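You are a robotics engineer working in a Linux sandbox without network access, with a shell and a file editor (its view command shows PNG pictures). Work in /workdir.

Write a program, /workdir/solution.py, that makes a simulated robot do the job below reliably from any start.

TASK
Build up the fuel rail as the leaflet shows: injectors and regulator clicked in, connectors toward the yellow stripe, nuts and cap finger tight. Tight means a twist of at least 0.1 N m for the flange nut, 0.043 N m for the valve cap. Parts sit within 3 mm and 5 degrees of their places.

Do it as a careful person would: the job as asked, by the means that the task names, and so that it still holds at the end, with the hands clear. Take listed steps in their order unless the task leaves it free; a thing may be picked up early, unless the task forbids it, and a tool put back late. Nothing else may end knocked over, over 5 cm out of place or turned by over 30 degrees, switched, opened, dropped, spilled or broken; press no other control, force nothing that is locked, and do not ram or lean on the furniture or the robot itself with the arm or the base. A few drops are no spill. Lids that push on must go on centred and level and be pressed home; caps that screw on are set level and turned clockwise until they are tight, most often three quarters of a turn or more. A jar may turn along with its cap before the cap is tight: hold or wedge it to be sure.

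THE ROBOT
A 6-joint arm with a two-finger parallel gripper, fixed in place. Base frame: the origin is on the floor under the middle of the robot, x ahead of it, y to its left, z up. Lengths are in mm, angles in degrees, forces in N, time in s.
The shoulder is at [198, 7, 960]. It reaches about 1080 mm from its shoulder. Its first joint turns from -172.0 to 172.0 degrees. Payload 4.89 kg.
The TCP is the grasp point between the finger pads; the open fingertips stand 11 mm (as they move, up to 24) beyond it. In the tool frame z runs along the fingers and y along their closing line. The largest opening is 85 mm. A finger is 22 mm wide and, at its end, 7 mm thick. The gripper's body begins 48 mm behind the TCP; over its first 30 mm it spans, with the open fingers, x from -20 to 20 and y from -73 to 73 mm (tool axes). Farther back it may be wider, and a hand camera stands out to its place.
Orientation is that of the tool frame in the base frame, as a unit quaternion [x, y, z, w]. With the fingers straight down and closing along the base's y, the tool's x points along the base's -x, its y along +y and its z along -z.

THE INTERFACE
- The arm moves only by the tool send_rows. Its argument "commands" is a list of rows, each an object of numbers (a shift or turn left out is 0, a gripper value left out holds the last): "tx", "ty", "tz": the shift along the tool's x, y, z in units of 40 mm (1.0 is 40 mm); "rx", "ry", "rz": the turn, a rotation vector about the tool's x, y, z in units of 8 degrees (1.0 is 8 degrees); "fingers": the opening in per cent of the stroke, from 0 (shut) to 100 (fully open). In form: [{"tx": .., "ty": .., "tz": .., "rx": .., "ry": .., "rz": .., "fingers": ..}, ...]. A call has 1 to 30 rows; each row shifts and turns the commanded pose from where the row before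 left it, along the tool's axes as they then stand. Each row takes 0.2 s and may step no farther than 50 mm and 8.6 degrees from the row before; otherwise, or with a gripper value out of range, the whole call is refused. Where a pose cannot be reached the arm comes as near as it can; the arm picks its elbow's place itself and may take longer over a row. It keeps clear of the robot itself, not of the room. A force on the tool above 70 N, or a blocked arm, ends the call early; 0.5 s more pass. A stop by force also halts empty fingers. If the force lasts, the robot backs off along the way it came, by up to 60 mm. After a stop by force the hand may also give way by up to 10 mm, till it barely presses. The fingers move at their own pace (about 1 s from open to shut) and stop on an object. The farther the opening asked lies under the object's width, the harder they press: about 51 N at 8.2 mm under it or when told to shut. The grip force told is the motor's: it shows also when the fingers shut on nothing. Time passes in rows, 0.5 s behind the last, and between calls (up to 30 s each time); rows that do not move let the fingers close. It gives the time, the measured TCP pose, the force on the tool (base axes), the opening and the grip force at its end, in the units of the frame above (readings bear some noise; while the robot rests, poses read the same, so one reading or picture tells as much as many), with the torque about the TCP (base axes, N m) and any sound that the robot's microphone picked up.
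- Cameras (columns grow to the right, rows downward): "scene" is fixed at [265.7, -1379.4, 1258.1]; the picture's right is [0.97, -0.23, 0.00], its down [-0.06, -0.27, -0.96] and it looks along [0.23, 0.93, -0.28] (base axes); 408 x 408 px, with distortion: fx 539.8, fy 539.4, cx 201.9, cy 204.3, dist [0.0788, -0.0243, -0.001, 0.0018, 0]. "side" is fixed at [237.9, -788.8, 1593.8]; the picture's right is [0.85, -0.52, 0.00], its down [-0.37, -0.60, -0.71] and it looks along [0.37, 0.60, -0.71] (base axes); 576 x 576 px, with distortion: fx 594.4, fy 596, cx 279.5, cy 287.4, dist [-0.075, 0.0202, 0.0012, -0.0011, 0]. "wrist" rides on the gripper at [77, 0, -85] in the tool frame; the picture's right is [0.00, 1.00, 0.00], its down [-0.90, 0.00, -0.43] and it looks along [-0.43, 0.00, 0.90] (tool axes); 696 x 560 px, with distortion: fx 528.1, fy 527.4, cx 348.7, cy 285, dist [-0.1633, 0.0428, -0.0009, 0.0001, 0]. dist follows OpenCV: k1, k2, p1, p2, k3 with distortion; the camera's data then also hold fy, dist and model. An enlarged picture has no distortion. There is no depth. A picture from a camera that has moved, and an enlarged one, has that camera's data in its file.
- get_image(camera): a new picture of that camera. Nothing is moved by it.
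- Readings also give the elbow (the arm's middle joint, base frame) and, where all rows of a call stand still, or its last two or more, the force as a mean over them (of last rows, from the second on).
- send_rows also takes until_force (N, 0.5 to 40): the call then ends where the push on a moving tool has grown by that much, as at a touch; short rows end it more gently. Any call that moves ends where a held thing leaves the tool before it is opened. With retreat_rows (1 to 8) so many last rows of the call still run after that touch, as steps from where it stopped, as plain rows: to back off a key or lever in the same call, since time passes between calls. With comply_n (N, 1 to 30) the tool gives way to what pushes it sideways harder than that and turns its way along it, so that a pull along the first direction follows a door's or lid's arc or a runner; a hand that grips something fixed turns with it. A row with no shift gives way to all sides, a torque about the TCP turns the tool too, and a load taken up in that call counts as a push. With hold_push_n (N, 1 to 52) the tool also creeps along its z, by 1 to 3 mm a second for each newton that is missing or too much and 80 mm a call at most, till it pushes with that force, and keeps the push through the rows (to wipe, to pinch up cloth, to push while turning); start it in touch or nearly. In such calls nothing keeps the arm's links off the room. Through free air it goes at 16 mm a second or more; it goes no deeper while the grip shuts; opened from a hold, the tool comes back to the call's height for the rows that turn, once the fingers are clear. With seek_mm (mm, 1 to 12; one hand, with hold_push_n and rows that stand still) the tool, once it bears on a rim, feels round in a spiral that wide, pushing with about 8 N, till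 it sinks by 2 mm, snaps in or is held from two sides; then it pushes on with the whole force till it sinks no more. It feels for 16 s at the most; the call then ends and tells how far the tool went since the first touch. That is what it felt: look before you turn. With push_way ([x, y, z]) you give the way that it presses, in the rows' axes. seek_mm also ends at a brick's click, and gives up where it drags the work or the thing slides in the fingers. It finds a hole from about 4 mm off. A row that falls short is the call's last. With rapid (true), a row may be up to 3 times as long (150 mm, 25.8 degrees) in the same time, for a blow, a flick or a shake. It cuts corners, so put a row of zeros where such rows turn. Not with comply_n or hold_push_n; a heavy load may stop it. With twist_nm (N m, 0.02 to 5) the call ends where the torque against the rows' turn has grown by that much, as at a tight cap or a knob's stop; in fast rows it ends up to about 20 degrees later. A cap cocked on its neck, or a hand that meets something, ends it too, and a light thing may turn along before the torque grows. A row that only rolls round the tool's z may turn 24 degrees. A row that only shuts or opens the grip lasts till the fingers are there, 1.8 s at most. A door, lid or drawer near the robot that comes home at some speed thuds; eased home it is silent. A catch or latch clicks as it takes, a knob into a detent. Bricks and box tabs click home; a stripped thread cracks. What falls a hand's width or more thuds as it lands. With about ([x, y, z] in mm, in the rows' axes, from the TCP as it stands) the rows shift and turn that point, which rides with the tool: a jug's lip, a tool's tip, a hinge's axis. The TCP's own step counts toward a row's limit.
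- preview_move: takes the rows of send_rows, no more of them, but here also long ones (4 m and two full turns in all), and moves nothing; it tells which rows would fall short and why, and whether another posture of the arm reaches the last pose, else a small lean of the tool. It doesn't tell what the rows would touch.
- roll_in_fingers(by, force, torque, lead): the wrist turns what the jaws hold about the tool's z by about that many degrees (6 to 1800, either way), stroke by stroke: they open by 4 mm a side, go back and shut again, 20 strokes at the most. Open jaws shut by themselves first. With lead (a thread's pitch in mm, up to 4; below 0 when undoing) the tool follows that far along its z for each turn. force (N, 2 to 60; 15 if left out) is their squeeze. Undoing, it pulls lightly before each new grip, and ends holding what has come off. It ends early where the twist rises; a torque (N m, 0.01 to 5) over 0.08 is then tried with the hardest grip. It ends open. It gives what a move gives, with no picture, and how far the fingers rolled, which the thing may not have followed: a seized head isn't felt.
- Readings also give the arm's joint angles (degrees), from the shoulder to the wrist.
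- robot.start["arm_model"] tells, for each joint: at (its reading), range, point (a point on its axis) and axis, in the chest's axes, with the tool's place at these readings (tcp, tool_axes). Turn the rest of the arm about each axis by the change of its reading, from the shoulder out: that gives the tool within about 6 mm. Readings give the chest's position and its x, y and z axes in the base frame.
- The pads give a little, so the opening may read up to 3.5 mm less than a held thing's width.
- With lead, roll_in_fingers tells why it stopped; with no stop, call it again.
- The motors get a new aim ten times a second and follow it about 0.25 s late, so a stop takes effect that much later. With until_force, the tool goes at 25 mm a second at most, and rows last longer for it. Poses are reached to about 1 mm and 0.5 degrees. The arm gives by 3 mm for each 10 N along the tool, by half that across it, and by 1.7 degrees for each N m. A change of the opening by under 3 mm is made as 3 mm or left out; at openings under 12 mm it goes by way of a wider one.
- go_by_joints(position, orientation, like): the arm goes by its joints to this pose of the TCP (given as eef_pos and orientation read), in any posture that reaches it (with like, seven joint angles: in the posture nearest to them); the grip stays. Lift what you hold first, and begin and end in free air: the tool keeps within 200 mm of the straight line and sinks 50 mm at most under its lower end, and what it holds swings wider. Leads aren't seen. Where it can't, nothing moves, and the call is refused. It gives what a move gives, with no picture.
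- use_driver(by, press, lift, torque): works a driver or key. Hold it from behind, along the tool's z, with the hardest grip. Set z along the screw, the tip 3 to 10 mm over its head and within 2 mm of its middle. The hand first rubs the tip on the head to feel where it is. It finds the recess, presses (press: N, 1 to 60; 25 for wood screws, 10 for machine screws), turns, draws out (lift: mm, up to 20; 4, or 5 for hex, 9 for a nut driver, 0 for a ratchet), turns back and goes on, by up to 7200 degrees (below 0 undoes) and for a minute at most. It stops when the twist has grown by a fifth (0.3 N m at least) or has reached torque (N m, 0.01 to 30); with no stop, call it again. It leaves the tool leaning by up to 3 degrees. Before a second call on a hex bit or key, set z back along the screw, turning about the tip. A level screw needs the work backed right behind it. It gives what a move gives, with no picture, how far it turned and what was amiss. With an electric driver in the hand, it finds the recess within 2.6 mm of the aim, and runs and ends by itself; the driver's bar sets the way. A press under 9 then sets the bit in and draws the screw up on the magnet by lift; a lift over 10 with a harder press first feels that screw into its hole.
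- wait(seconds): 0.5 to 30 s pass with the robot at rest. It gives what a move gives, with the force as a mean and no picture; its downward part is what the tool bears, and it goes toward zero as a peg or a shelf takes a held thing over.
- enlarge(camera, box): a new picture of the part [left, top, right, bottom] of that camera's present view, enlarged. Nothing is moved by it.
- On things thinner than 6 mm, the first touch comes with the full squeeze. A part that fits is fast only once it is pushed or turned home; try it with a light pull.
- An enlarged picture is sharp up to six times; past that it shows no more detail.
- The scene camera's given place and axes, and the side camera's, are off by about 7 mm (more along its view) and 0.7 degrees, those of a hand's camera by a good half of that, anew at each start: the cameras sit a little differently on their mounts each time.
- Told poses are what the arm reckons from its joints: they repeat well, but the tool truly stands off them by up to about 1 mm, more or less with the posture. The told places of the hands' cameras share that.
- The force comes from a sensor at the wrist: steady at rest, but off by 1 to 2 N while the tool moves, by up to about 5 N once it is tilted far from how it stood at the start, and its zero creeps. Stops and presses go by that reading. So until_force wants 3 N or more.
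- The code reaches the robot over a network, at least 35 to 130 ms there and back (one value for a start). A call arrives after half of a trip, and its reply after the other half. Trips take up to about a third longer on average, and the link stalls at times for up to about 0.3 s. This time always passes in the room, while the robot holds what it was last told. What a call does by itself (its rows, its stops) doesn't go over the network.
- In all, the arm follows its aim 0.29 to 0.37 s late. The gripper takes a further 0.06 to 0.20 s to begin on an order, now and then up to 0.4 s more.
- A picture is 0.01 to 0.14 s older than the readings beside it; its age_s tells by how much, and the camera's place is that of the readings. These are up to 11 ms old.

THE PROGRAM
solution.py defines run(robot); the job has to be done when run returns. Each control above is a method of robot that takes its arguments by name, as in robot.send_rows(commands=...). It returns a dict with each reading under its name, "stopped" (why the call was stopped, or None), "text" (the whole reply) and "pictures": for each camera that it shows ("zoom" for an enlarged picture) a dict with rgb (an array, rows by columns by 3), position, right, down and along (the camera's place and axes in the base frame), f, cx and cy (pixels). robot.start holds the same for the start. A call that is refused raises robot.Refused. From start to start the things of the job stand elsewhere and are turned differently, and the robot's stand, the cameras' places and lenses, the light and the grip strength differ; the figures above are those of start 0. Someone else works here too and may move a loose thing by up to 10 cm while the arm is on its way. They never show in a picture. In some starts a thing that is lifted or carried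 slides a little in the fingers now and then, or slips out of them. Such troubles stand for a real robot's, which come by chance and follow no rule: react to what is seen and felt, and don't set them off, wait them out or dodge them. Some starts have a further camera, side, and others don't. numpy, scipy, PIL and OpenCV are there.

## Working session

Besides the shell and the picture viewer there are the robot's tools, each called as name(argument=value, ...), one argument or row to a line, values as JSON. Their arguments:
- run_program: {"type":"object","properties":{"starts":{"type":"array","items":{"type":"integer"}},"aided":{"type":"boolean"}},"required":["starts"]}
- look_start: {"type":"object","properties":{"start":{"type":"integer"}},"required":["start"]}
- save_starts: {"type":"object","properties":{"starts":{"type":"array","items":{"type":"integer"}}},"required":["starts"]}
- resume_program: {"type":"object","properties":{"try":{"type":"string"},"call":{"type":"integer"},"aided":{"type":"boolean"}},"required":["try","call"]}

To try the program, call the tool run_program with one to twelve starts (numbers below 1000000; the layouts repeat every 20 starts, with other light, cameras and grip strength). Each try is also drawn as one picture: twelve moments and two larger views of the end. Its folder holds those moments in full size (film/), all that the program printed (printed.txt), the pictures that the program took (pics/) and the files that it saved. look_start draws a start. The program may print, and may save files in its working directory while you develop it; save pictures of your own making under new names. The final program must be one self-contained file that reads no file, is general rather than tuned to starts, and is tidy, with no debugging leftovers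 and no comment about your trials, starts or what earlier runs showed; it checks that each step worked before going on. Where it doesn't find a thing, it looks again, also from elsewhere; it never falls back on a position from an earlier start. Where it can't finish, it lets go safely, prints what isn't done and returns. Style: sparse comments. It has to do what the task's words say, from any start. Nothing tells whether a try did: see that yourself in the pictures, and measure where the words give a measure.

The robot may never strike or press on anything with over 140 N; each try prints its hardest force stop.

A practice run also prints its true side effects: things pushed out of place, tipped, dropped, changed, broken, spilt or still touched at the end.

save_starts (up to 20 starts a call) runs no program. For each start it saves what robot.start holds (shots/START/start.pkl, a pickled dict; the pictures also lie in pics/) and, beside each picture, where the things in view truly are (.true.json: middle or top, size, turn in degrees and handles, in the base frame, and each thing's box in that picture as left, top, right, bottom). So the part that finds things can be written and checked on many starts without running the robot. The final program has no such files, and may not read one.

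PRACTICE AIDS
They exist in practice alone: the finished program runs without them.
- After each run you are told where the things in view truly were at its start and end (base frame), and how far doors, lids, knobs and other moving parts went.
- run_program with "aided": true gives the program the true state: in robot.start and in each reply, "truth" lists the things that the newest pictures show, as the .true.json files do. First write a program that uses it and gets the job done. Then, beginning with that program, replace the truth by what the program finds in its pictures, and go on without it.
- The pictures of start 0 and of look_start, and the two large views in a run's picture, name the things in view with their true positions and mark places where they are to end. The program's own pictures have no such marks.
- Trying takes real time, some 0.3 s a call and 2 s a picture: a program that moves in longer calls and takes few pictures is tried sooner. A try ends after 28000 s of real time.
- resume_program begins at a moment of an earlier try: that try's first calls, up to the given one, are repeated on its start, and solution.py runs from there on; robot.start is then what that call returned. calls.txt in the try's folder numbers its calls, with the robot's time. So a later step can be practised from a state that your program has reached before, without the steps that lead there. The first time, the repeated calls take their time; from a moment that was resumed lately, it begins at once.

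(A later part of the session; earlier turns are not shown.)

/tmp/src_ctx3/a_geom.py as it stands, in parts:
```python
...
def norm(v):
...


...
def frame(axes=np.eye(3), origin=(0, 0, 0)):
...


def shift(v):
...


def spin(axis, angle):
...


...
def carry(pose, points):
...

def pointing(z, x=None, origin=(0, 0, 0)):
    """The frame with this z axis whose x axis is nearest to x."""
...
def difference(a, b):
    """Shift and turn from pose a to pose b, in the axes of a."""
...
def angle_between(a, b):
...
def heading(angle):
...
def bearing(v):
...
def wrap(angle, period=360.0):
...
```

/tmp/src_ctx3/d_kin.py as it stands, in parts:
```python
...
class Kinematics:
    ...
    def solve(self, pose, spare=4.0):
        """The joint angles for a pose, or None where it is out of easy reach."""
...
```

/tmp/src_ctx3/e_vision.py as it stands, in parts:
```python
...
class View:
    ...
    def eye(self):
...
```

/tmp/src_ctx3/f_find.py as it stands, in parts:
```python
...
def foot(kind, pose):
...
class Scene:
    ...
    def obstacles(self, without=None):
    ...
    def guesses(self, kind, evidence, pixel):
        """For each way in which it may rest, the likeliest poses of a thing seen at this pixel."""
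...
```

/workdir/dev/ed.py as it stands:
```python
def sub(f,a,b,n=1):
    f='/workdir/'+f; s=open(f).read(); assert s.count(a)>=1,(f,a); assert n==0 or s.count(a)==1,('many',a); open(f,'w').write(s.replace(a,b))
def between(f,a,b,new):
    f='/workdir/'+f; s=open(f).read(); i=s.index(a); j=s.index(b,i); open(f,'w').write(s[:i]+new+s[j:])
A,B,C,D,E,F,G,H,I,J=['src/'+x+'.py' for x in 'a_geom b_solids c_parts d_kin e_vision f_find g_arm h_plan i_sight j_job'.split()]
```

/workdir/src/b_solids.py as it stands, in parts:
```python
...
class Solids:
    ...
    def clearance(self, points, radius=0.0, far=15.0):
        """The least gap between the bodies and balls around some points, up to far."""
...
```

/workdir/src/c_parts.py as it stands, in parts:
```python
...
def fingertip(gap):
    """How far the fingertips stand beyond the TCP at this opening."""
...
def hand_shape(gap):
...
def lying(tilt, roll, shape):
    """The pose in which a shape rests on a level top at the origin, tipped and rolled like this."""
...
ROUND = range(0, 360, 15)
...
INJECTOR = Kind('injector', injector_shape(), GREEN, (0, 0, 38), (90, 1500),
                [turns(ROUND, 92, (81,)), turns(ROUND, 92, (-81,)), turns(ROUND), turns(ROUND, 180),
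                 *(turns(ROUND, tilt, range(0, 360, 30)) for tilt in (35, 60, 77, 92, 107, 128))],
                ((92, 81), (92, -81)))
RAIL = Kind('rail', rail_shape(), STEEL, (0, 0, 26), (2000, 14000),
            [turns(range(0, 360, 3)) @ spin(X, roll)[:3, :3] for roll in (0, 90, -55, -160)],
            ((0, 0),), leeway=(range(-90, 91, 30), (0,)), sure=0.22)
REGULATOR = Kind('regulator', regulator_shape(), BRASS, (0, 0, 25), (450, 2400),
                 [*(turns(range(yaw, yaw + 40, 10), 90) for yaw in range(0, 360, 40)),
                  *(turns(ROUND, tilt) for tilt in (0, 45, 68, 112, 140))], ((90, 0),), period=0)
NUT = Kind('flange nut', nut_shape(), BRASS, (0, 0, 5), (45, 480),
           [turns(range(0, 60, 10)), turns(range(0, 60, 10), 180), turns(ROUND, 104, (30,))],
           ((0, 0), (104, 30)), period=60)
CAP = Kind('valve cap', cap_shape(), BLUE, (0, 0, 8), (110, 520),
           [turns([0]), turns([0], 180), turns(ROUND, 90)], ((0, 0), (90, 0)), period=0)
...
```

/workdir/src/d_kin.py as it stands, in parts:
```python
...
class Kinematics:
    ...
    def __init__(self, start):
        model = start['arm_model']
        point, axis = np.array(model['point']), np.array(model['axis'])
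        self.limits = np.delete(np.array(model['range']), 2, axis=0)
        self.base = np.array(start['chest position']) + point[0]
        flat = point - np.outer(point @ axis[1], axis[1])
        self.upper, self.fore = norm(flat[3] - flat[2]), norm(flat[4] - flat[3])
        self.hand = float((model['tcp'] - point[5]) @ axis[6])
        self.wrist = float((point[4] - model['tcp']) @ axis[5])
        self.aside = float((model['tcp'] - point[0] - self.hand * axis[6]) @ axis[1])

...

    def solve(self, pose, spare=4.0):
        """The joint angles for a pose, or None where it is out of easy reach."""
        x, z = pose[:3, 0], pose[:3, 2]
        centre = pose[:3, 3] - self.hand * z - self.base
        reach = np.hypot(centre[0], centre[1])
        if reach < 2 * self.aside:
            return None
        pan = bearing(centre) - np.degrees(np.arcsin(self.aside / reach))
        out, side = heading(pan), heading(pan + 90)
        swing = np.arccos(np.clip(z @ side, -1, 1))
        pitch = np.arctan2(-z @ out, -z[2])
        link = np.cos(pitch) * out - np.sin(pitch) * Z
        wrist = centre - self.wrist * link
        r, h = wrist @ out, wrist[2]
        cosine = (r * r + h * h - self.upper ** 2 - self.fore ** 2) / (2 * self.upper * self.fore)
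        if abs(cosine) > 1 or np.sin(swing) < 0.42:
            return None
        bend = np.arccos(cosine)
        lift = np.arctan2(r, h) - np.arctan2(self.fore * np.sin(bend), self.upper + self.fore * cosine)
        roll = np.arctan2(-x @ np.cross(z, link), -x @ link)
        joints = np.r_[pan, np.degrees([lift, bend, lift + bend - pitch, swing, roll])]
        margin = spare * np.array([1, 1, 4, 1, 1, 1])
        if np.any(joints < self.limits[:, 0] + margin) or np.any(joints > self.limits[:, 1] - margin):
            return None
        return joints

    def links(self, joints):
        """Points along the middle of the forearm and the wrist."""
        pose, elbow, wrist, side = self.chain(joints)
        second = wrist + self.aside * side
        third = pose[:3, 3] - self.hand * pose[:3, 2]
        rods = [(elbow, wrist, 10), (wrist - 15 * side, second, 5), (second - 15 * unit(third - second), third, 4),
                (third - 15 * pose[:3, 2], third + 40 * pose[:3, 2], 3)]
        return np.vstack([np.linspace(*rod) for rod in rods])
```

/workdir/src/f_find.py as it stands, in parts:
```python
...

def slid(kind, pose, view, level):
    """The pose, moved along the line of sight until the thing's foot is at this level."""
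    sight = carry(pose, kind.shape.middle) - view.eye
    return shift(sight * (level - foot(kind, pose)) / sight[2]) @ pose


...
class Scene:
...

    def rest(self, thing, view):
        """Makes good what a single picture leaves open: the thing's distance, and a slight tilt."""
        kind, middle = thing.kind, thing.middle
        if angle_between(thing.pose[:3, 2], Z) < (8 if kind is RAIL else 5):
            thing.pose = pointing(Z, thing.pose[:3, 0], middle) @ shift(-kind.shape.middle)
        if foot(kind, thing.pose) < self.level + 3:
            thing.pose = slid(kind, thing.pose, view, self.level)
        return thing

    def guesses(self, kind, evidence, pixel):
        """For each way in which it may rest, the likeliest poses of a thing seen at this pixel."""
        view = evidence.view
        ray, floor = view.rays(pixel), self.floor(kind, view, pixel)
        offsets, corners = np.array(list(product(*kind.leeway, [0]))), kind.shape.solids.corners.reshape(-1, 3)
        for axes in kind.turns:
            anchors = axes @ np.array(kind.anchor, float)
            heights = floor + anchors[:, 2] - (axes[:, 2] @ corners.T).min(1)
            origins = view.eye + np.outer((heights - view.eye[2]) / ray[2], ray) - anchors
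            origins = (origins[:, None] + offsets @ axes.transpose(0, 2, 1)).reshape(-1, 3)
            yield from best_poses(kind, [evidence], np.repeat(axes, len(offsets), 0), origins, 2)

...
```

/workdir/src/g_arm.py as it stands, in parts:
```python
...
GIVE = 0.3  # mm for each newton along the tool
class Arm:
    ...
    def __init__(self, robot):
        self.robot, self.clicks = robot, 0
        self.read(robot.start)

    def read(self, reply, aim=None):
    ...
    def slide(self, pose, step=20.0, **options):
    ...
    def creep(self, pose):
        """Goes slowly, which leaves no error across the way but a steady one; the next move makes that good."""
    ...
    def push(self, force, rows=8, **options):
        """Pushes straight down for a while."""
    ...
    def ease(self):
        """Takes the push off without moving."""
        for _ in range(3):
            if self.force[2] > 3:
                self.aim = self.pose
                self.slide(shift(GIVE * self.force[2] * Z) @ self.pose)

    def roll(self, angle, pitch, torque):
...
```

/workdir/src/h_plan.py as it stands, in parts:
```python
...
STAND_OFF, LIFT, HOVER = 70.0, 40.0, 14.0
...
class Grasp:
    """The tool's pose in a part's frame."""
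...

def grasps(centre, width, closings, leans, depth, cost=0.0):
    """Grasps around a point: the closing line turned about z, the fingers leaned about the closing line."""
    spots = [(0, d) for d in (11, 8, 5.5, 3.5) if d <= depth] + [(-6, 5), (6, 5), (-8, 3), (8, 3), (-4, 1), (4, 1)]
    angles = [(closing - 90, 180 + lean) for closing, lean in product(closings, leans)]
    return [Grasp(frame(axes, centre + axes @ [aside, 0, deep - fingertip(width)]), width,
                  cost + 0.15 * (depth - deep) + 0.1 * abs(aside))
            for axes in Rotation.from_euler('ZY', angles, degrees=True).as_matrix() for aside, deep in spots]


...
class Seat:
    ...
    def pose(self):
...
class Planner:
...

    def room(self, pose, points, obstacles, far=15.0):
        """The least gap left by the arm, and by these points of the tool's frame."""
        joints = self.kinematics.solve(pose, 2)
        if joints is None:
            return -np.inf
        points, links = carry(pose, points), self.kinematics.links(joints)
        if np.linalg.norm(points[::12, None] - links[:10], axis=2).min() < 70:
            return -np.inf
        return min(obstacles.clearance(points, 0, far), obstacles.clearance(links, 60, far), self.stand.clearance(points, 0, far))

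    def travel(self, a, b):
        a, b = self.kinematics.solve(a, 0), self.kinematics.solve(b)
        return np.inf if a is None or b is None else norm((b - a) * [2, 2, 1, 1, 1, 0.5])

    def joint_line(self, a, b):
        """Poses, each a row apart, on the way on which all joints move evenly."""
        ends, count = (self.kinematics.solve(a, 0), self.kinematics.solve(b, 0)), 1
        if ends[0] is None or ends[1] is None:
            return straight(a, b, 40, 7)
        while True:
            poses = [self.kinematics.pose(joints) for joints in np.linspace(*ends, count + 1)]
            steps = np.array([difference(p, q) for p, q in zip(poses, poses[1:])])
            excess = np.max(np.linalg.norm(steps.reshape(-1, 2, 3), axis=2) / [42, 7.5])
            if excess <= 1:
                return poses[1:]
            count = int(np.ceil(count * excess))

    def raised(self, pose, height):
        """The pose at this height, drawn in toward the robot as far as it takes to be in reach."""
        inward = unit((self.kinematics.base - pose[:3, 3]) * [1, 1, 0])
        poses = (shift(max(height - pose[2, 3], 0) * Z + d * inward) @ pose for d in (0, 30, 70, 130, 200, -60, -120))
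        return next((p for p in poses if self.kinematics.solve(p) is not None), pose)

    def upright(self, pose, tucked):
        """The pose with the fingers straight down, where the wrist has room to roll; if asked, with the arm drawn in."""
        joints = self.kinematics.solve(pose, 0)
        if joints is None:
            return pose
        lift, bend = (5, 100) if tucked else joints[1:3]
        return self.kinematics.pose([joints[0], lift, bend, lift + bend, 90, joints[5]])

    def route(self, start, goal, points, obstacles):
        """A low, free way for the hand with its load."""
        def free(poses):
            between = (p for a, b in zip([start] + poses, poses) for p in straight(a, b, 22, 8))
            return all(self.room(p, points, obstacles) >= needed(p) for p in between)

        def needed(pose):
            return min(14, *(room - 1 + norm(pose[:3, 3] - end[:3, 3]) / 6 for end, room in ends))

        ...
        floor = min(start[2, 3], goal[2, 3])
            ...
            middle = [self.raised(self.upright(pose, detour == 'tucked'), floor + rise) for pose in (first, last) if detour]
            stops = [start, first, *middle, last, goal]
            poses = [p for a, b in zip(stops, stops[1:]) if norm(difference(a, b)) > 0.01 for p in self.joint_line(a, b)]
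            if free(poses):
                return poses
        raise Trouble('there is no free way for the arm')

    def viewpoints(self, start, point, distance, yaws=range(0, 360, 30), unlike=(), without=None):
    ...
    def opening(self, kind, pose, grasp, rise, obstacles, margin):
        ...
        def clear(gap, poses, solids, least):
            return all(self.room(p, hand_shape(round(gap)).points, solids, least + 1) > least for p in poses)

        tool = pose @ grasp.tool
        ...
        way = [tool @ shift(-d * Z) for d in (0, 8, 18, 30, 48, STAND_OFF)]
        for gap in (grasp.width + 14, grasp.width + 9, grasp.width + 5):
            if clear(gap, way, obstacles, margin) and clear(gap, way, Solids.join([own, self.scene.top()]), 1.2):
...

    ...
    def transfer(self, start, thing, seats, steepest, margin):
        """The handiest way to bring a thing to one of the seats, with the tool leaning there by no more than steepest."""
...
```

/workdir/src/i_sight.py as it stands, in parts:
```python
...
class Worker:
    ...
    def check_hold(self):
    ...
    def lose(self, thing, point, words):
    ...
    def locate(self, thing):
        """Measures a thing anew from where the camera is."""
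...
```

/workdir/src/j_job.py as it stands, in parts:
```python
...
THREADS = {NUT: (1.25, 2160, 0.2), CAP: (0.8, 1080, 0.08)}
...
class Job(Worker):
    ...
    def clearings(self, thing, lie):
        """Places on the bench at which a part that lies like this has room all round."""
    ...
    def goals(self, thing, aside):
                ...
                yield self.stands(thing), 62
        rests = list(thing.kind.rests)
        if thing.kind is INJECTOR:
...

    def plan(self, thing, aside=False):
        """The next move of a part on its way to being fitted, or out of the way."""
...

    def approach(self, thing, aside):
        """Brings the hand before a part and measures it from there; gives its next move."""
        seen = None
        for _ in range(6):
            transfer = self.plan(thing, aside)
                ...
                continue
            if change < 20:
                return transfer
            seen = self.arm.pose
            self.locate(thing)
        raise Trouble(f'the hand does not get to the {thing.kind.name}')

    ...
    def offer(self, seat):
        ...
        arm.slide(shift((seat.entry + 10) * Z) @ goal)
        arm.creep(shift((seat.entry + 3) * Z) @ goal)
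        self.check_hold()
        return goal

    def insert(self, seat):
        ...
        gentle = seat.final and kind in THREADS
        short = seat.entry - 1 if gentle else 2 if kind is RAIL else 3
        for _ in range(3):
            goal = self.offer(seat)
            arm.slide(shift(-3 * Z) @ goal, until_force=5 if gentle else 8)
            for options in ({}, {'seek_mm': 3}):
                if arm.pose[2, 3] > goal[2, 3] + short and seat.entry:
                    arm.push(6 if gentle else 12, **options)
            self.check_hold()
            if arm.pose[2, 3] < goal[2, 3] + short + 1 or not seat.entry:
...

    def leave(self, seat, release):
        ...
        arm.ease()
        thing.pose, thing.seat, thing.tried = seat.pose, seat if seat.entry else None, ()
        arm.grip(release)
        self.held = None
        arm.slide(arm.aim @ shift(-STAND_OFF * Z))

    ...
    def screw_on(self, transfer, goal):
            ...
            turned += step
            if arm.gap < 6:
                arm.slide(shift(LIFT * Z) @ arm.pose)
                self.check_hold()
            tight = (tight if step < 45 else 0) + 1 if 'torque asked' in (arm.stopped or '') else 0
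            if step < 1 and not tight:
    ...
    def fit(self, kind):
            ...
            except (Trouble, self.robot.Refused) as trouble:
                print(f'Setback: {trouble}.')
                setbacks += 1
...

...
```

View /tmp/a.png

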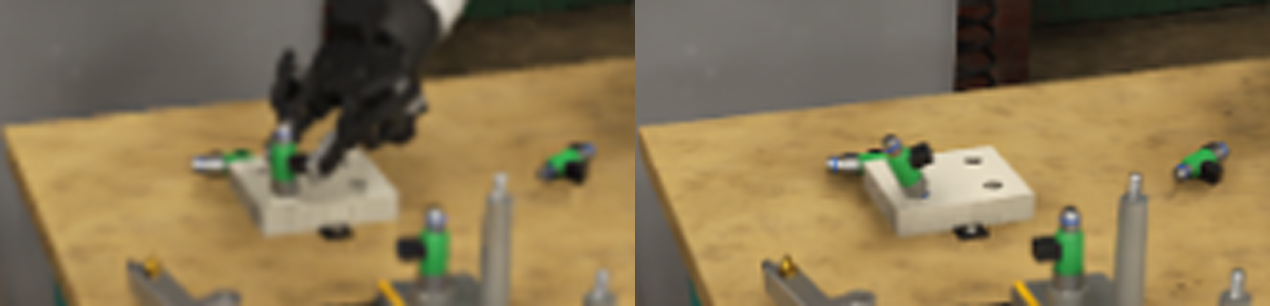

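```bash
cd /workdir && cat src/b_solids.py | sed -n 1,167p
```

```text
# ---------------------------------------------------------------- solid models

NOTHING, STEEL, GREEN, BLUE, BRASS, BLACK, WHITE, YELLOW = range(8)
FACES = 18


@dataclass
class Solids:
    """Convex bodies, each with its faces (normal, offset), corners, a ball around it and its stuff."""
    faces: np.ndarray
    corners: np.ndarray
    balls: np.ndarray
    stuff: np.ndarray

    def at(self, pose):
        normals = self.faces[..., :3] @ pose[:3, :3].T
        offsets = self.faces[..., 3] + normals @ pose[:3, 3]
        balls = np.c_[carry(pose, self.balls[:, :3]), self.balls[:, 3]]
        return Solids(np.concatenate([normals, offsets[..., None]], -1), carry(pose, self.corners), balls, self.stuff)

    def only(self, keep):
        return Solids(self.faces[keep], self.corners[keep], self.balls[keep], self.stuff[keep])

    def near(self, point, radius):
        return self.only((self.faces[..., :3] @ point - self.faces[..., 3]).max(1) < radius)

    @staticmethod
    def join(parts):
        empty = np.zeros((0, FACES, 4)), np.zeros((0, 2 * FACES, 3)), np.zeros((0, 4)), np.zeros(0, int)
        return Solids(*map(np.concatenate, zip(empty, *((p.faces, p.corners, p.balls, p.stuff) for p in parts))))

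    def cast(self, eye, rays):
        """How far each ray gets, and the stuff that it meets there."""
        centres = self.balls[:, :3] - eye
        aside = (centres ** 2).sum(1) - (rays @ centres.T) ** 2
        ray, body = np.nonzero(aside < self.balls[:, 3] ** 2)
        faces = self.faces[body]
        rate = np.einsum('nfk,nk->nf', faces[..., :3], rays[ray])
        rate[np.abs(rate) < 1e-9] = 1e-9
        t = (faces[..., 3] - faces[..., :3] @ eye) / rate
        enter, leave = np.where(rate < 0, t, -1e9).max(1), np.where(rate > 0, t, 1e9).min(1)
        order = np.flatnonzero((enter < leave) & (enter > 0))
        order = order[np.argsort(-enter[order])]
        depth, stuff = np.full(len(rays), np.inf), np.full(len(rays), NOTHING)
        depth[ray[order]], stuff[ray[order]] = enter[order], self.stuff[body[order]]
        return depth, stuff

    def clearance(self, points, radius=0.0, far=15.0):
        """The least gap between the bodies and balls around some points, up to far."""
        low, high = self.corners.min(1) - far - radius, self.corners.max(1) + far + radius
        least = far
        for body in np.flatnonzero(np.all((low < points.max(0)) & (high > points.min(0)), axis=1)):
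            close = points[np.all((points > low[body]) & (points < high[body]), axis=1)]
            gaps = (close @ self.faces[body, :, :3].T - self.faces[body, :, 3]).max(1)
            least = min(least, np.min(gaps, initial=np.inf) - radius)
        return float(least)


class Shape:
    """A thing in its own frame: bodies, the edges that a camera sees, and points on its skin."""

    def __init__(self, grain=3.0):
        self.grain = grain
        self.bodies, self.lines, self.rings, self.cones, self.patches = [], [], [], [], []

    def body(self, lower, upper, stuff, place):
        """The body between two polygons with their corners counter-clockwise."""
        lower, upper = carry(place, lower), carry(place, upper)
        sides = unit(np.cross(np.roll(lower, -1, 0) - lower, upper - lower))
        axis = unit(np.cross(lower[1] - lower[0], lower[2] - lower[1]))
        normals = np.vstack([sides, -axis, axis])
        offsets = (normals * np.vstack([lower, lower[0], upper[0]])).sum(1)
        corners = np.vstack([lower, upper])
        middle = corners.mean(0)
        bound = np.r_[middle, np.linalg.norm(corners - middle, axis=1).max()]
        faces, corners = np.resize(np.c_[normals, offsets], (1, FACES, 4)), np.resize(corners, (1, 2 * FACES, 3))
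        self.bodies.append(Solids(faces, corners, bound[None], np.array([stuff])))
        pitch = max(self.grain, bound[3] / 12)
        for a, b, c, d, normal in zip(lower, np.roll(lower, -1, 0), upper, np.roll(upper, -1, 0), sides):
            self.patch(a, b, c, d, normal, stuff, pitch)
        for polygon, normal in ((lower, -axis), (upper, axis)):
            half = len(polygon) // 2
            for i in range(half - 1):
                self.patch(polygon[i], polygon[i + 1], polygon[-1 - i], polygon[-2 - i], normal, stuff, pitch)
        return lower, upper

    def patch(self, a, b, c, d, normal, stuff, pitch):
        wide, long = (norm(b - a) + norm(d - c)) / 2, (norm(c - a) + norm(d - b)) / 2
        n, m = (max(1, round(size / pitch)) for size in (wide, long))
        u, v = (g.reshape(-1, 1) for g in np.meshgrid((np.arange(n) + 0.5) / n, (np.arange(m) + 0.5) / m))
        points = (a + u * (b - a)) * (1 - v) + (c + u * (d - c)) * v
        self.patches.append(np.c_[points, np.tile([*normal, stuff, wide * long / (n * m)], (n * m, 1))])

    def prism(self, outline, z0, z1, stuff, place=np.eye(4), edges=True):
        outline = np.asarray(outline, float)
        lower, upper = self.body(*(np.c_[outline, np.full(len(outline), z)] for z in (z0, z1)), stuff, place)
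        if edges:
            for a, b in ((lower, np.roll(lower, -1, 0)), (upper, np.roll(upper, -1, 0)), (lower, upper)):
                self.lines += zip(a, b)

    def box(self, xs, ys, zs, stuff, place=np.eye(4), edges=True):
        (x0, x1), (y0, y1) = sorted(xs), sorted(ys)
        self.prism([(x0, y0), (x1, y0), (x1, y1), (x0, y1)], *zs, stuff, place, edges)

    def hexagon(self, flats, z0, z1, stuff, place=np.eye(4), edges=True):
        self.prism(flats / np.sqrt(3) * heading(np.arange(0, 360, 60))[:, :2], z0, z1, stuff, place, edges)

    def turned(self, profile, stuff, place=np.eye(4), edges=True):
        """A body of revolution through the points (radius, height)."""
        circle = heading(np.arange(FACES - 2) * 360 / (FACES - 2))
        for (r0, z0), (r1, z1) in zip(profile, profile[1:]):
            self.body(r0 * circle + z0 * Z, r1 * circle + z1 * Z, stuff, place)
        if edges:
            self.contour(profile, place)

    def contour(self, profile, place=np.eye(4)):
        self.cones += [(place, *lower, *upper, 180) for lower, upper in zip(profile, profile[1:])]
        for r, z in profile:
            self.ring(r, z, place)

    def fillet(self, a, b, radius, outward):
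        """A rounded edge around the line from a to b."""
        along = np.subtract(b, a)
        self.cones.append((pointing(along, outward, a), radius, 0, radius, norm(along), 45))

    def ring(self, radius, z, place=np.eye(4), sunk=0.0):
        self.rings.append((place @ shift(z * Z), radius, sunk))

    def hole(self, radius, z, place=np.eye(4)):
        self.turned([(radius, z - 0.1), (radius, z + 0.05)], BLACK, place, edges=False)
        self.ring(radius, z, place)

    def done(self):
        self.solids = Solids.join(self.bodies)
        skin = np.vstack(self.patches)
        outside = skin[:, :3] + 0.3 * skin[:, 3:6]
        gaps = (np.einsum('bfk,nk->nbf', self.solids.faces[..., :3], outside) - self.solids.faces[..., 3]).max(2)
        self.skin = skin[gaps.min(1) > 0]
        corners = self.solids.corners.reshape(-1, 3)
        self.middle = (corners.min(0) + corners.max(0)) / 2
        self.radius = np.linalg.norm(corners - self.middle, axis=1).max()
        points = np.vstack([corners, self.skin[:, :3]])
        self.points = points[np.unique(np.round(points / self.grain), axis=0, return_index=True)[1]]
        return self

    def edges(self, eye, pitch):
        """Rows (point, tangent, sunk) on every edge and on the outlines seen from the eye."""
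        lines = list(self.lines)
        for place, r0, z0, r1, z1, arc in self.cones:
            e = carry(inverse(place), eye)
            cosine = (r0 + (r1 - r0) / (z1 - z0) * (e[2] - z0)) / max(np.hypot(e[0], e[1]), 1e-6)
            if abs(cosine) < 1:
                angles = wrap(bearing(e) + np.degrees(np.arccos(cosine)) * np.array([-1, 1]))
                for way in heading(angles[np.abs(angles) <= arc]):
                    lines.append(carry(place, [r0 * way + z0 * Z, r1 * way + z1 * Z]))
        rows = [np.zeros((0, 7))]
        for a, b in lines:
            n = min(round(norm(b - a) / pitch), 30)
            u = (np.arange(n)[:, None] + 1) / (n + 1)
            rows.append(np.c_[a + u * (b - a), np.tile([*unit(b - a), 0], (n, 1))])
        for place, radius, sunk in self.rings:
            angles = np.linspace(0, 360, int(np.clip(6.3 * radius / pitch, 8, 60)), endpoint=False)
            tangents = heading(angles + 90) @ place[:3, :3].T
            rows.append(np.c_[carry(place, radius * heading(angles)), tangents, np.full(len(angles), sunk)])
        return np.vstack(rows)
```

```bash
cd /workdir && grep -h "Setback" runs/01[89]*/printed.txt runs/020*/printed.txt | sort | uniq -c; for r in runs/018* runs/019* runs/020*; do echo $r $(grep -c "^Setback" $r/printed.txt) $(grep "^Setback" $r/printed.txt | sed 's/Setback: //' | uniq | tr '\n' ' ' | cut -c1-400); done; python3 dev/sum.py 020_start10 | tail -22 | cut -c1-260
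```

```text
      2 Setback: the flange nut is not in the fingers.
      9 Setback: the hand does not get to the injector.
      2 Setback: the injector is not in the fingers.
      5 Setback: the regulator is not in the fingers.
      1 Setback: the regulator is not where it was.
      1 Setback: the regulator sits badly in the fingers.
      1 Setback: the valve cap is not in the fingers.
      9 Setback: there is no free way for the arm.
     10 Setback: there is no room to take the injector.
      8 Setback: there is no room to take the valve cap.
runs/018_start0 0
runs/019_start2 0
runs/019_start5 1 the regulator is not where it was.
runs/019_start6 9 there is no free way for the arm.
runs/020_start1 9 the hand does not get to the injector.
runs/020_start10 15 the injector is not in the fingers. the flange nut is not in the fingers. the regulator is not in the fingers. the valve cap is not in the fingers. there is no room to take the valve cap.
runs/020_start3 1 there is no room to take the injector.
runs/020_start4 4 the regulator is not in the fingers. the regulator sits badly in the fingers.
runs/020_start6 0
runs/020_start7 0
runs/020_start8 9 there is no room to take the injector.
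runs/020_start9 0
221 inj w33 0/0>mani left0.4/0.9 ver(q0.75 z1.3 r1) press *
250 rai w22 0/0>mani left0.7/1.4 ver(q0.5 z0.4)
271 nut w13 0/0>mani STOP279:stopped in row 4: the held thing left the tool; the commanded pose is  !!Trouble the flange nut is not in the fingers
280 nut w13 0/0>mani scan(nut.8) left0.5/7.4 ver(q0.87 z0.5) rolled 2162
316 nut w13 0/0>mani thud STOP323:heard: thud stopped in row 5: the held thing left the tool; the comman !!Trouble the flange nut is not in the fingers
324 nut w13 0/0>mani scan(nut.89) left0.5/9.4 ver(q0.87 z0.9) rolled 2191
360 reg w37 0/0>bench left0.2/-0.0
377 reg w37 30/60>bloc PUSH SEEK left1.6/1.6
394 reg w37 0/0>rail thud STOP401:heard: thud stopped in row 5: the held thing left the tool; the comman !!Trouble the regulator is not in the fingers
402 reg w37 16/15>bench scan() scan(reg.73) left0.3/0.3
424 reg w37 30/60>bloc loc426(q0.57 4mm 0d) left0.3/1.9
439 reg w37 0/0>rail STOP445:stopped in row 4: the held thing left the tool; the commanded pose is  !!Trouble the regulator is not in the fingers
446 reg w37 0/0>rail scan(reg.75) left0.3/1.5 * ver(q0.59 z0.7)
469 cap w16 0/0>rail left0.4/5.1 thud, thud fingers rolled: 40.0 strokes: 1 STOP484:heard: thud, thud fingers rolled: 40.0 strokes: 1 stopped: the grip sh STOP488:fingers rolled: 0.0 strokes: 0 stopped: the jaws are shut, and hold no !!Trouble the valve cap is
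489  scan(cap.92) noplan noplan noplan !!Trouble there is no room to take the valve cap
494  noplan !!Trouble there is no room to take the valve cap
494  noplan noplan noplan !!Trouble there is no room to take the valve cap
496  noplan !!Trouble there is no room to take the valve cap
496  noplan noplan noplan !!Trouble there is no room to take the valve cap
498  noplan !!Trouble there is no room to take the valve cap
498  noplan noplan noplan !!Trouble there is no room to take the valve cap
500  noplan !!Trouble there is no room to take the valve cap
```

```bash
cd /workdir && tail -12 runs/020_start3/printed.txt | cut -c1-200; python3 dev/sum.py 020_start3 020_start4 | cut -c1-220; grep -h "held thing left" runs/020_start{4,10}/log.txt | cut -c1-140
```

```text
  File "solution.py", line 1972, in _
    try: return f(self, kind)
                ~^^^^^^^^^^^^
  File "solution.py", line 1798, in advance
    if gaps[other] < 60 and self.plan(other, aside=True):
                            ~~~~~~~~~^^^^^^^^^^^^^^^^^^^
  File "solution.py", line 1915, in <lambda>
    f = getattr(cls, name); setattr(cls, name, lambda self, *a, **k: g(f, self, *a, **k))
                                                                     ~^^^^^^^^^^^^^^^^^^
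TypeError: _() got an unexpected keyword argument 'aside'

robot time 320.1 calls 155
== 020_start3
survey scan(blo.0 cap.88 nut.83 nut.82) scan(rai.63 reg.74 inj.78 inj.76) scan(blo.94 inj.77 inj.79)
24 inj w34 33/60>bloc left0.4/-0.1
40 inj w33 0/0>mani left0.2/1.5 * ver(q0.74 z1.1 r1)
59 inj w33 32/60>bloc hold69(q0.76 [ 1 -1  0] [-4  1 -2]) left0.7/0.2
78 inj w33 0/0>mani left0.3/1.6 ver(q0.75 z1.7 r0) press *
106 inj w34 32/60>bloc left0.2/0.0
122 inj w33 0/0>mani left0.3/0.9 ver(q0.72 z0.4 r-1) press *
150 inj w14 33/24>bench loc155(q0.63 2mm 10d) noplan !!Trouble there is no room to take the injector
155  noplan !!TypeError _() got an unexpected keyword argument 'aside' CRASH
== 020_start4
survey scan(blo.0 cap.77 nut.84) scan(rai.56 reg.7 inj.76 inj.68 inj.7 nut.84) scan(blo.99 inj.76)
25 inj w34 32/60>bloc left0.3/0.1
42 inj w33 0/0>mani hold50(q0.67 [0 0 3] [-1  0  1]) left0.3/1.0 ver(q0.73 z1.3 r1) press *
70 inj w34 32/60>bloc left0.4/-0.0
86 inj w33 0/0>mani left0.5/0.6 ver(q0.72 z0.5 r-1) press *
115 inj w21 5/6>bench left0.6/-1.2
132 inj w34 32/60>bloc host142(q0.87 2.0) left0.6/0.1
149 inj w33 0/0>mani left0.7/0.9 ver(q0.75 z1.4 r1) press *
179 inj w33 5/9>bench left0.2/-0.6
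196 inj w34 32/60>bloc left0.4/0.0
212 inj w33 0/0>mani hold221(q0.69 [-2  0  2] [-1  1  1]) left0.3/1.1 ver(q0.75 z1.4 r1) press *
241 rai w22 0/0>mani left0.3/1.1 ver(q0.68 z0.5)
262 nut w13 0/0>mani hold271(q0.44 [0 1 0] [0 0 0]) left0.5/6.8 ver(q0.85 z0.0) rolled 2169
295 nut w13 0/0>mani left0.7/7.1 ver(q0.86 z-0.1) rolled 2161
327 reg w37 31/60>bloc host337(q0.79 2.3) left0.9/0.0
344 reg w37 0/0>rail thud STOP351:heard: thud stopped in row 6: the held thing left the tool; the comman !!Trouble the regulator is not in the fingers
352 reg w37 15/30>bench scan(reg.6) left0.3/-0.3
376 reg w37 30/60>bloc loc378(q0.56 5mm 0d) STOP383:stopped in row 8: the held thing left the tool; the commanded pose is  !!Trouble the regulator is not in the fingers
384 reg w37 0/0>bench scan(reg.62) STOP396:stopped in row 4: the held thing left the tool; the commanded pose is  !!Trouble the regulator is not in the fingers
397 reg w37 0/0>bench scan(reg.75) left0.1/-1.0
418 reg w37 30/60>bloc loc420(q0.57 5mm 0d) hold426(q0.78 [ 2  0 -3] [0 0 0]) !!Trouble the regulator sits badly in the fingers
427 reg w37 0/0>rail loc436(q0.65 4mm 0d) left0.3/0.7 ver(q0.6 z1.2) press *
463 cap w16 15/15>bench left0.4/-1.1
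480 cap w16 0/0>rail hold488(q0.44 [-1  0 -1] [0 0 0]) left1.1/1.1 ver(q0.87 z-0.4) rolled 1037
351 1013.4 rows commands=10 -> [800.0, -339.9, 966.7] F [0.3, -0.5, 0.3] gap 0.0 21.9 STOP | heard: thud stopped in row 6: the held thing le
383 1067.1 rows commands=27 -> [690.2, -419.3, 840.3] F [0.4, 0.4, 0.5] gap 0.0 33.2 STOP | stopped in row 8: the held thing left the tool; 
396 1096.2 rows commands=4 -> [754.1, -420.1, 808.7] F [0.2, -0.5, 0.0] gap 2.3 1.2 STOP | stopped in row 4: the held thing left the tool; t
42 79.1 rows commands=4 -> [679.0, 60.8, 806.6] F [-0.4, -0.6, 1.2] gap 0.0 1.5 STOP | stopped in row 4: the held thing left the tool; the c
181 339.9 rows commands=15 -> [498.1, -190.7, 867.0] F [0.4, -0.4, -0.3] gap 0.0 32.7 STOP | stopped in row 7: the held thing left the tool;
279 553.9 rows commands=10 -> [700.8, -210.6, 930.9] F [-0.1, 0.2, -0.4] gap 0.0 36.9 STOP | stopped in row 4: the held thing left the tool;
323 799.4 rows commands=14 -> [555.8, -281.1, 935.1] F [0.8, -0.2, -0.4] gap 0.0 38.8 STOP | heard: thud stopped in row 5: the held thing le
401 1116.8 rows commands=10 -> [601.7, -307.1, 966.2] F [1.1, -0.2, 0.5] gap 0.0 29.5 STOP | heard: thud stopped in row 5: the held thing le
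445 1195.9 rows commands=4 -> [608.5, -340.6, 834.9] F [0.4, -0.4, -0.1] gap 2.8 0.9 STOP | stopped in row 4: the held thing left the tool; 
```

```bash
cd /workdir && sed -n '/^47[7-9] /,/^489 /p' runs/020_start10/log.txt | cut -c1-330; grep -h "roll_in" runs/020_start4/log.txt | tail -7 | cut -c1-300; grep -h -B1 "  left" runs/0{18,19,20}*/log.txt | grep -A1 "gap 1[25]\.[0-9]" | grep left | awk '{printf "%s ", $NF} END {print ""}'
```

```text
477 1245.9 rows commands=15 -> [559.4, 53.8, 922.1] F [-0.4, -0.6, 0.3] gap 16.0 49.7  | 
  hold 478 q 0.68 shift [-0.13 -0.   -0.43] foot [-0.17 -0.04 -0.43] turn [ 0.26 -0.31 -0.  ]
  host 479 rail q 0.69 [-0.13  1.03  0.28  0.    0.    0.32] z 834.81
480 1247.4 rows commands=2 -> [559.2, 53.7, 918.1] F [0.0, -0.2, 0.1] gap 16.0 49.9  | 
481 1248.6 rows commands=3 -> [559.3, 53.7, 910.5] F [-0.1, -0.6, -0.2] gap 16.0 49.7  | 
  above [ 0.3  -0.34  9.49] lean 0.2
482 1249.8 rows commands=2 until_force=5 -> [558.9, 53.6, 905.0] F [-0.8, -1.0, 0.2] gap 16.0 49.9 STOP | stopped in row 2: touch
483 1251.4 wait seconds=1.0 -> [559.2, 53.7, 906.1] F [0.1, -0.4, 0.0] gap 16.0 49.8  | 
  left [ 0.2  -0.34  5.09]
484 1269.1 roll_in_fingers by=360 force=20 torque=0.08 lead=0.8 -> [559.3, 54.8, 903.0] F [0.4, -0.5, 0.1] gap 7.6 49.9 STOP | heard: thud, thud fingers rolled: 40.0 strokes: 1 stopped: the grip shut on nothing
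485 1270.2 rows commands=2 -> [559.2, 54.7, 903.0] F [2.2, 1.8, 0.3] gap 7.6 50.3  | 
486 1281.7 roll_in_fingers by=360 force=20 torque=0.08 lead=0.8 -> [559.6, 54.8, 903.1] F [0.0, -0.4, 0.7] gap 13.6 0.0 STOP | fingers rolled: 1.0 strokes: 2 stopped: the twist at the wrist rose to the torque asked for
487 1282.8 rows commands=2 -> [559.1, 53.7, 904.1] F [-0.1, -0.3, -0.1] gap 13.6 0.0  | 
488 1285.5 roll_in_fingers by=360 force=20 torque=0.08 lead=0.8 -> [557.8, 54.3, 905.9] F [0.0, -0.3, -0.1] gap 0.0 40.2 STOP | fingers rolled: 0.0 strokes: 0 stopped: the jaws are shut, and hold nothing
489 1287.0 rows commands=4 -> [558.0, 54.5, 945.7] F [0.3, -0.4, -0.2] gap 0.0 40.2  | 
319 938.4 roll_in_fingers by=360 force=20 torque=0.2 lead=1.25 -> [787.9, -190.3, 897.4] F [-0.2, -0.3, -0.1] gap 20.1 0.0  | fingers rolled: 360.0 strokes: 4
321 952.4 roll_in_fingers by=360 force=20 torque=0.2 lead=1.25 -> [787.7, -190.1, 897.4] F [0.3, -0.4, 0.2] gap 20.1 0.1 STOP | fingers rolled: 0.0 strokes: 2 stopped: the twist at the wrist rose to the torque asked for
323 965.9 roll_in_fingers by=360 force=20 torque=0.2 lead=1.25 -> [787.8, -190.0, 897.4] F [0.3, 0.0, 0.4] gap 20.1 0.1 STOP | fingers rolled: 1.0 strokes: 2 stopped: the twist at the wrist rose to the torque asked for
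494 1288.1 roll_in_fingers by=360 force=20 torque=0.08 lead=0.8 -> [759.4, 4.5, 900.2] F [-0.5, -0.2, 0.2] gap 24.8 0.0  | fingers rolled: 360.0 strokes: 4
496 1319.3 roll_in_fingers by=360 force=20 torque=0.08 lead=0.8 -> [759.7, 4.1, 900.6] F [0.1, -0.3, 0.2] gap 24.8 0.0  | fingers rolled: 360.0 strokes: 4
498 1358.4 roll_in_fingers by=360 force=20 torque=0.08 lead=0.8 -> [759.0, 4.7, 900.2] F [-0.4, -0.2, 0.3] gap 24.8 0.0 STOP | fingers rolled: 316.0 strokes: 5 stopped: the twist at the wrist rose to the torque asked for
500 1371.7 roll_in_fingers by=360 force=20 torque=0.08 lead=0.8 -> [759.3, 4.7, 899.9] F [0.6, -0.4, 0.0] gap 24.8 0.1 STOP | fingers rolled: 1.0 strokes: 2 stopped: the twist at the wrist rose to the torque asked for
7.37] 7.52] 7.78] 7.49] -0.57] 0.44] 7.99] 7.95] -0.06] 7.42] 9.43] 6.84] 7.12] -1.06] ] 3.07] 7.37] 7.47] 2.59] 7.36] ] 
```

```bash
cd /workdir && cp -r src /tmp/src_ctx4 && python3 - <<'E'
exec(open('dev/ed.py').read())
# kinematics
sub(D,"""        self.limits = np.delete(np.array(model['range']), 2, axis=0)
""","""        self.limits = np.delete(np.array(model['range'], float), 2, axis=0)
        self.limits[2] += 16, -10  # the elbow is neither stretched nor folded
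""")
between(D,"    def solve(","    def links(",'''    def solve(self, pose):
        """The joint angles that come nearest to a pose."""
        x, z = pose[:3, 0], pose[:3, 2]
        centre = pose[:3, 3] - self.hand * z - self.base
        pan = bearing(centre) - np.degrees(np.arcsin(self.aside / max(norm(centre[:2]), self.aside)))
        out, side = heading(pan), heading(pan + 90)
        swing = np.arccos(np.clip(z @ side, -1, 1))
        pitch = np.arctan2(-z @ out, -z[2])
        link = np.cos(pitch) * out - np.sin(pitch) * Z
        wrist = centre - self.wrist * link
        r, h = wrist @ out, wrist[2]
        cosine = np.clip((r * r + h * h - self.upper ** 2 - self.fore ** 2) / (2 * self.upper * self.fore), -1, 1)
        bend = np.arccos(cosine)
        lift = np.arctan2(r, h) - np.arctan2(self.fore * np.sin(bend), self.upper + self.fore * cosine)
        roll = np.arctan2(-x @ np.cross(z, link), -x @ link)
        return np.r_[pan, np.degrees([lift, bend, lift + bend - pitch, swing, roll])]

    def reaches(self, pose, spare=4.0):
        """Whether a pose is in easy reach, with some degrees to spare at each joint."""
        joints, centre = self.solve(pose), pose[:3, 3] - self.hand * pose[:3, 2] - self.base
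        return (norm(centre[:2]) > 2 * self.aside and abs(joints[4] - 90) < 65
                and np.all(joints > self.limits[:, 0] + spare) and np.all(joints < self.limits[:, 1] - spare))

''')
between(H,"    def room(","        while True:",'''    def room(self, pose, points, obstacles, far=15.0):
        """The least gap left by the arm, and by these points of the tool's frame."""
        points, links = carry(pose, points), self.kinematics.links(self.kinematics.solve(pose))
        return min(obstacles.clearance(points, 0, far), obstacles.clearance(links, 60, far), self.stand.clearance(points, 0, far),
                   np.linalg.norm(points[::12, None] - links[:10], axis=2).min() - 60)

    def travel(self, a, b):
        if not self.kinematics.reaches(b):
            return np.inf
        return norm((self.kinematics.solve(b) - self.kinematics.solve(a)) * [2, 2, 1, 1, 1, 0.5])

    def joint_line(self, a, b):
        """Poses, each a row apart, on the way on which all joints move evenly."""
        ends, count = (self.kinematics.solve(a), self.kinematics.solve(b)), 1
''')
sub(H,"if self.kinematics.solve(p) is not None), pose)","if self.kinematics.reaches(p)), pose)")
sub(H,"""        joints = self.kinematics.solve(pose, 0)
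        if joints is None:
            return pose
""","""        joints = self.kinematics.solve(pose)
""")
sub(H,"""            stops = [start, first, *middle, last, goal]
            poses = [p for a, b in zip(stops, stops[1:]) if norm(difference(a, b)) > 0.01 for p in self.joint_line(a, b)]
            if free(poses):
                return poses
""","""            stops = [start, first, *middle, last, goal]
            if all(self.kinematics.reaches(stop, -3) for stop in stops[1:]):
                poses = [p for a, b in zip(stops, stops[1:]) if norm(difference(a, b)) > 0.01 for p in self.joint_line(a, b)]
                if free(poses):
                    return poses
""")
sub(H,"""            return all(self.room(p, hand_shape(round(gap)).points, solids, least + 1) > least for p in poses)
""","""            points = hand_shape(round(gap)).points
            return all(self.kinematics.reaches(p, 2) and self.room(p, points, solids, least + 1) > least for p in poses)
""")
# grasps
between(H,"def grasps(","@dataclass\nclass Seat",'''def grasps(centre, width, closings, leans, depth, cost=0.0, place=np.eye(4)):
    """Grasps around a point: the closing line turned about z, the fingers leaned about the closing line."""
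    spots = [(0, d) for d in (11, 8, 5.5, 3.5) if d <= depth] + [(-6, 5), (6, 5), (-8, 3), (8, 3), (-4, 1), (4, 1)]
    angles = [(closing - 90, 180 + lean) for closing, lean in product(closings, leans)]
    return [Grasp(frame(axes, centre + axes @ [aside, 0, deep - fingertip(width)]), width,
                  cost + 0.15 * (depth - deep) + 0.1 * abs(aside))
            for axes in place[:3, :3] @ Rotation.from_euler('ZY', angles, degrees=True).as_matrix() for aside, deep in spots]


def end_grasps(length, depth, cost):
    """Grasps from end to end."""
    return grasps((0, 0, length / 2), length, (0, 180), ROUND, depth, cost, spin(Y, 90))


LEANS = range(-150, 151, 15)
GRASPS = {
    INJECTOR: (grasps((0, 0, 38), 19, (90, 270), LEANS, 11)
               + grasps((7.2, 0, 41), 33.4, (0, 180), LEANS, 11, 0.2)
               + grasps((7.2, 0, 41), 34.1, (-9, 9, 171, 189), LEANS, 11, 0.6)
               + grasps((0, 0, 62), 13.5, ROUND, LEANS, 8, 2)
               + grasps((0, 0, 20), 21, ROUND, LEANS, 8, 3)
               + grasps((0, 0, 5), 14.1, ROUND, range(45, 151, 15), 5.5, 4)
               + end_grasps(68, 8, 4)),
    RAIL: [grasp for x in (0, -15, 15) for grasp in grasps((x, 0, 25), 22, (90, 270), range(-45, 46, 15), 11, abs(x) / 5)],
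    REGULATOR: grasps((0, 0, 25), 37, ROUND, LEANS, 11) + end_grasps(50, 8, 3),
    NUT: (grasps((0, 0, 6), 13, range(30, 360, 60), ROUND, 3.5)
          + grasps((0, 0, 7), 15, range(0, 360, 60), ROUND, 3.5, 1.5)
          + grasps((0, 0, 3), 17.7, range(0, 360, 30), ROUND, 5.5, 2.5)
          + end_grasps(10.3, 5.5, 1)),
    CAP: grasps((0, 0, 9), 15.7, ROUND, ROUND, 5.5) + end_grasps(16, 5.5, 1),
}


''')
sub(H,"""        for gap in (grasp.width + 14, grasp.width + 9, grasp.width + 5):""","""        for gap in grasp.width + np.array([14, 9, 5]):""")
# resting attitudes
sub(F,"""def slid(kind,""","""def attitude(pose):
    \"\"\"How far a pose is tipped from upright, and rolled about its own axis.\"\"\"
    return angle_between(pose[:3, 2], Z), 180 - bearing(pose[2])


def slid(kind,""")
between(F,"    def rest(","    def guesses(",'''    def rest(self, thing, view):
        """Makes good what a single picture leaves open: the thing's distance, and a slight tilt or roll."""
        kind, (tilt, roll) = thing.kind, attitude(thing.pose)
        axes, low = thing.pose, foot(kind, thing.pose) < self.level + 3
        if min(tilt, 180 - tilt) < (8 if kind is RAIL else 5):
            axes = pointing(Z if tilt < 90 else -Z, thing.pose[:3, 0])
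        for rest in kind.rests:
            off = wrap(rest[1] - roll, kind.period) if kind.period else 0
            if low and rest[0] and abs(tilt - rest[0]) < 3 and abs(off) < 10:
                axes = spin(Z, bearing(thing.pose[:3, 2])) @ spin(Y, rest[0]) @ spin(Z, roll + off)
        thing.pose = frame(axes[:3, :3], thing.middle) @ shift(-kind.shape.middle)
        if low:
            thing.pose = slid(kind, thing.pose, view, self.level)
        return thing

''')
# job
between(J,"        rests = list(thing.kind.rests)","    def plan(",'''        kind, roll = thing.kind, attitude(thing.pose)[1]
        rests = [(tilt, rest + kind.period * round((roll - rest) / kind.period) if kind.period else roll) for tilt, rest in kind.rests]
        if kind is INJECTOR:
            rests.append((92, roll))
        for (tilt, roll), drop in product(rests, (0, 5, 10) if kind in THREADS else (0,)):
            for seats in self.clearings(thing, shift(drop * Z) @ lying(tilt, roll, kind.shape)):
                yield seats, 62

''')
sub(J,"""        seen = None
        for _ in range(6):""","""        seen, steady = None, False
        for _ in range(6):""")
sub(J,"""            if change < 20:
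                return transfer
            seen = self.arm.pose
            self.locate(thing)
""","""            if change < 20 or steady:
                return transfer
            before = thing.middle
            self.locate(thing)
            seen, steady = self.arm.pose, seen is not None and norm(thing.middle - before) < 3
""")
sub(J,"""        short = seat.entry - 1 if gentle else 2 if kind is RAIL else 3
""","""        short = THREADS[kind][0] * THREADS[kind][1] / 360 + 1 if gentle else 2 if kind is RAIL else 3
""")
sub(J,"""            for options in ({}, {'seek_mm': 3}):
                if arm.pose[2, 3] > goal[2, 3] + short and seat.entry:
                    arm.push(6 if gentle else 12, **options)
""","""            if gentle or seat.entry and arm.pose[2, 3] > goal[2, 3] + short:
                arm.push(6 if gentle else 12)
            if seat.entry and arm.pose[2, 3] > goal[2, 3] + short:
                arm.push(6 if gentle else 12, seek_mm=3)
""")
sub(J,"""        thing.pose, thing.seat, thing.tried = seat.pose, seat if seat.entry else None, ()
""","""        thing.pose, thing.seat, thing.tried = seat.pose, seat if seat.entry else None, ()
        if not seat.entry:
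            thing.pose = shift((self.scene.level - foot(thing.kind, thing.pose)) * Z) @ thing.pose
""")
sub(J,"""            if arm.gap < 6:
                arm.slide(shift(LIFT * Z) @ arm.pose)
                self.check_hold()
""","""            if arm.gap < transfer.grasp.width - 4:
                self.leave(seat, transfer.release)
                self.lose(thing, thing.middle, 'has come off')
""")
sub(J,"""        arm.creep(shift((seat.entry + 3) * Z) @ goal)
""","""        arm.creep(shift((seat.entry + 3) * Z) @ goal)
        arm.tare = min(arm.force[2], 6)
""")
sub(G,"""            if self.force[2] > 3:
                self.aim = self.pose
                self.slide(shift(GIVE * self.force[2] * Z) @ self.pose)
""","""            if self.force[2] > self.tare + 3:
                self.aim = self.pose
                self.slide(shift(GIVE * (self.force[2] - self.tare) * Z) @ self.pose)
""")
sub(G,"""        self.robot, self.clicks = robot, 0
""","""        self.robot, self.clicks = robot, 0
        self.tare = 0.0  # the upward force that is read when nothing is touched
""")
E
grep -n "solve(" src/*.py dev/why.py dev/hook.py; grep -h "^[0-9]" runs/020_start4/log.txt | grep -B1 "until_force" | grep -v "until_force\|--" | sed 's/.*F \[//; s/\].*//' | awk -F, '{printf "%s ", $3} END {print ""}'
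```

```text
src/d_kin.py:34:    def solve(self, pose):
src/d_kin.py:53:        joints, centre = self.solve(pose), pose[:3, 3] - self.hand * pose[:3, 2] - self.base
src/e_vision.py:157:        x -= np.linalg.solve(jacobian.T @ (w[:, None] * jacobian) + np.diag(1 / spread ** 2),
src/h_plan.py:82:        points, links = carry(pose, points), self.kinematics.links(self.kinematics.solve(pose))
src/h_plan.py:89:        return norm((self.kinematics.solve(b) - self.kinematics.solve(a)) * [2, 2, 1, 1, 1, 0.5])
src/h_plan.py:93:        ends, count = (self.kinematics.solve(a), self.kinematics.solve(b)), 1
src/h_plan.py:110:        joints = self.kinematics.solve(pose)
dev/why.py:9:        if P.kinematics.solve(tool) is None: r='reach'
 -1.2  0.4  0.3  -0.7  -0.1  -0.1  -1.1  0.2  0.5  -0.1  0.4  -0.8  -0.5  1.2  0.9  0.0  0.8  1.4  -0.3  -0.7  0.2  0.1  -0.2  -0.3  -0.2  -3.1  -0.5  0.1  0.1  0.2  -1.0  0.6  0.2  0.5  -1.4  1.5  -0.2  0.5  -0.1  -0.8  0.6  0.1  0.3  -0.7  -0.1  1.2  0.2  0.3  0.7 
```

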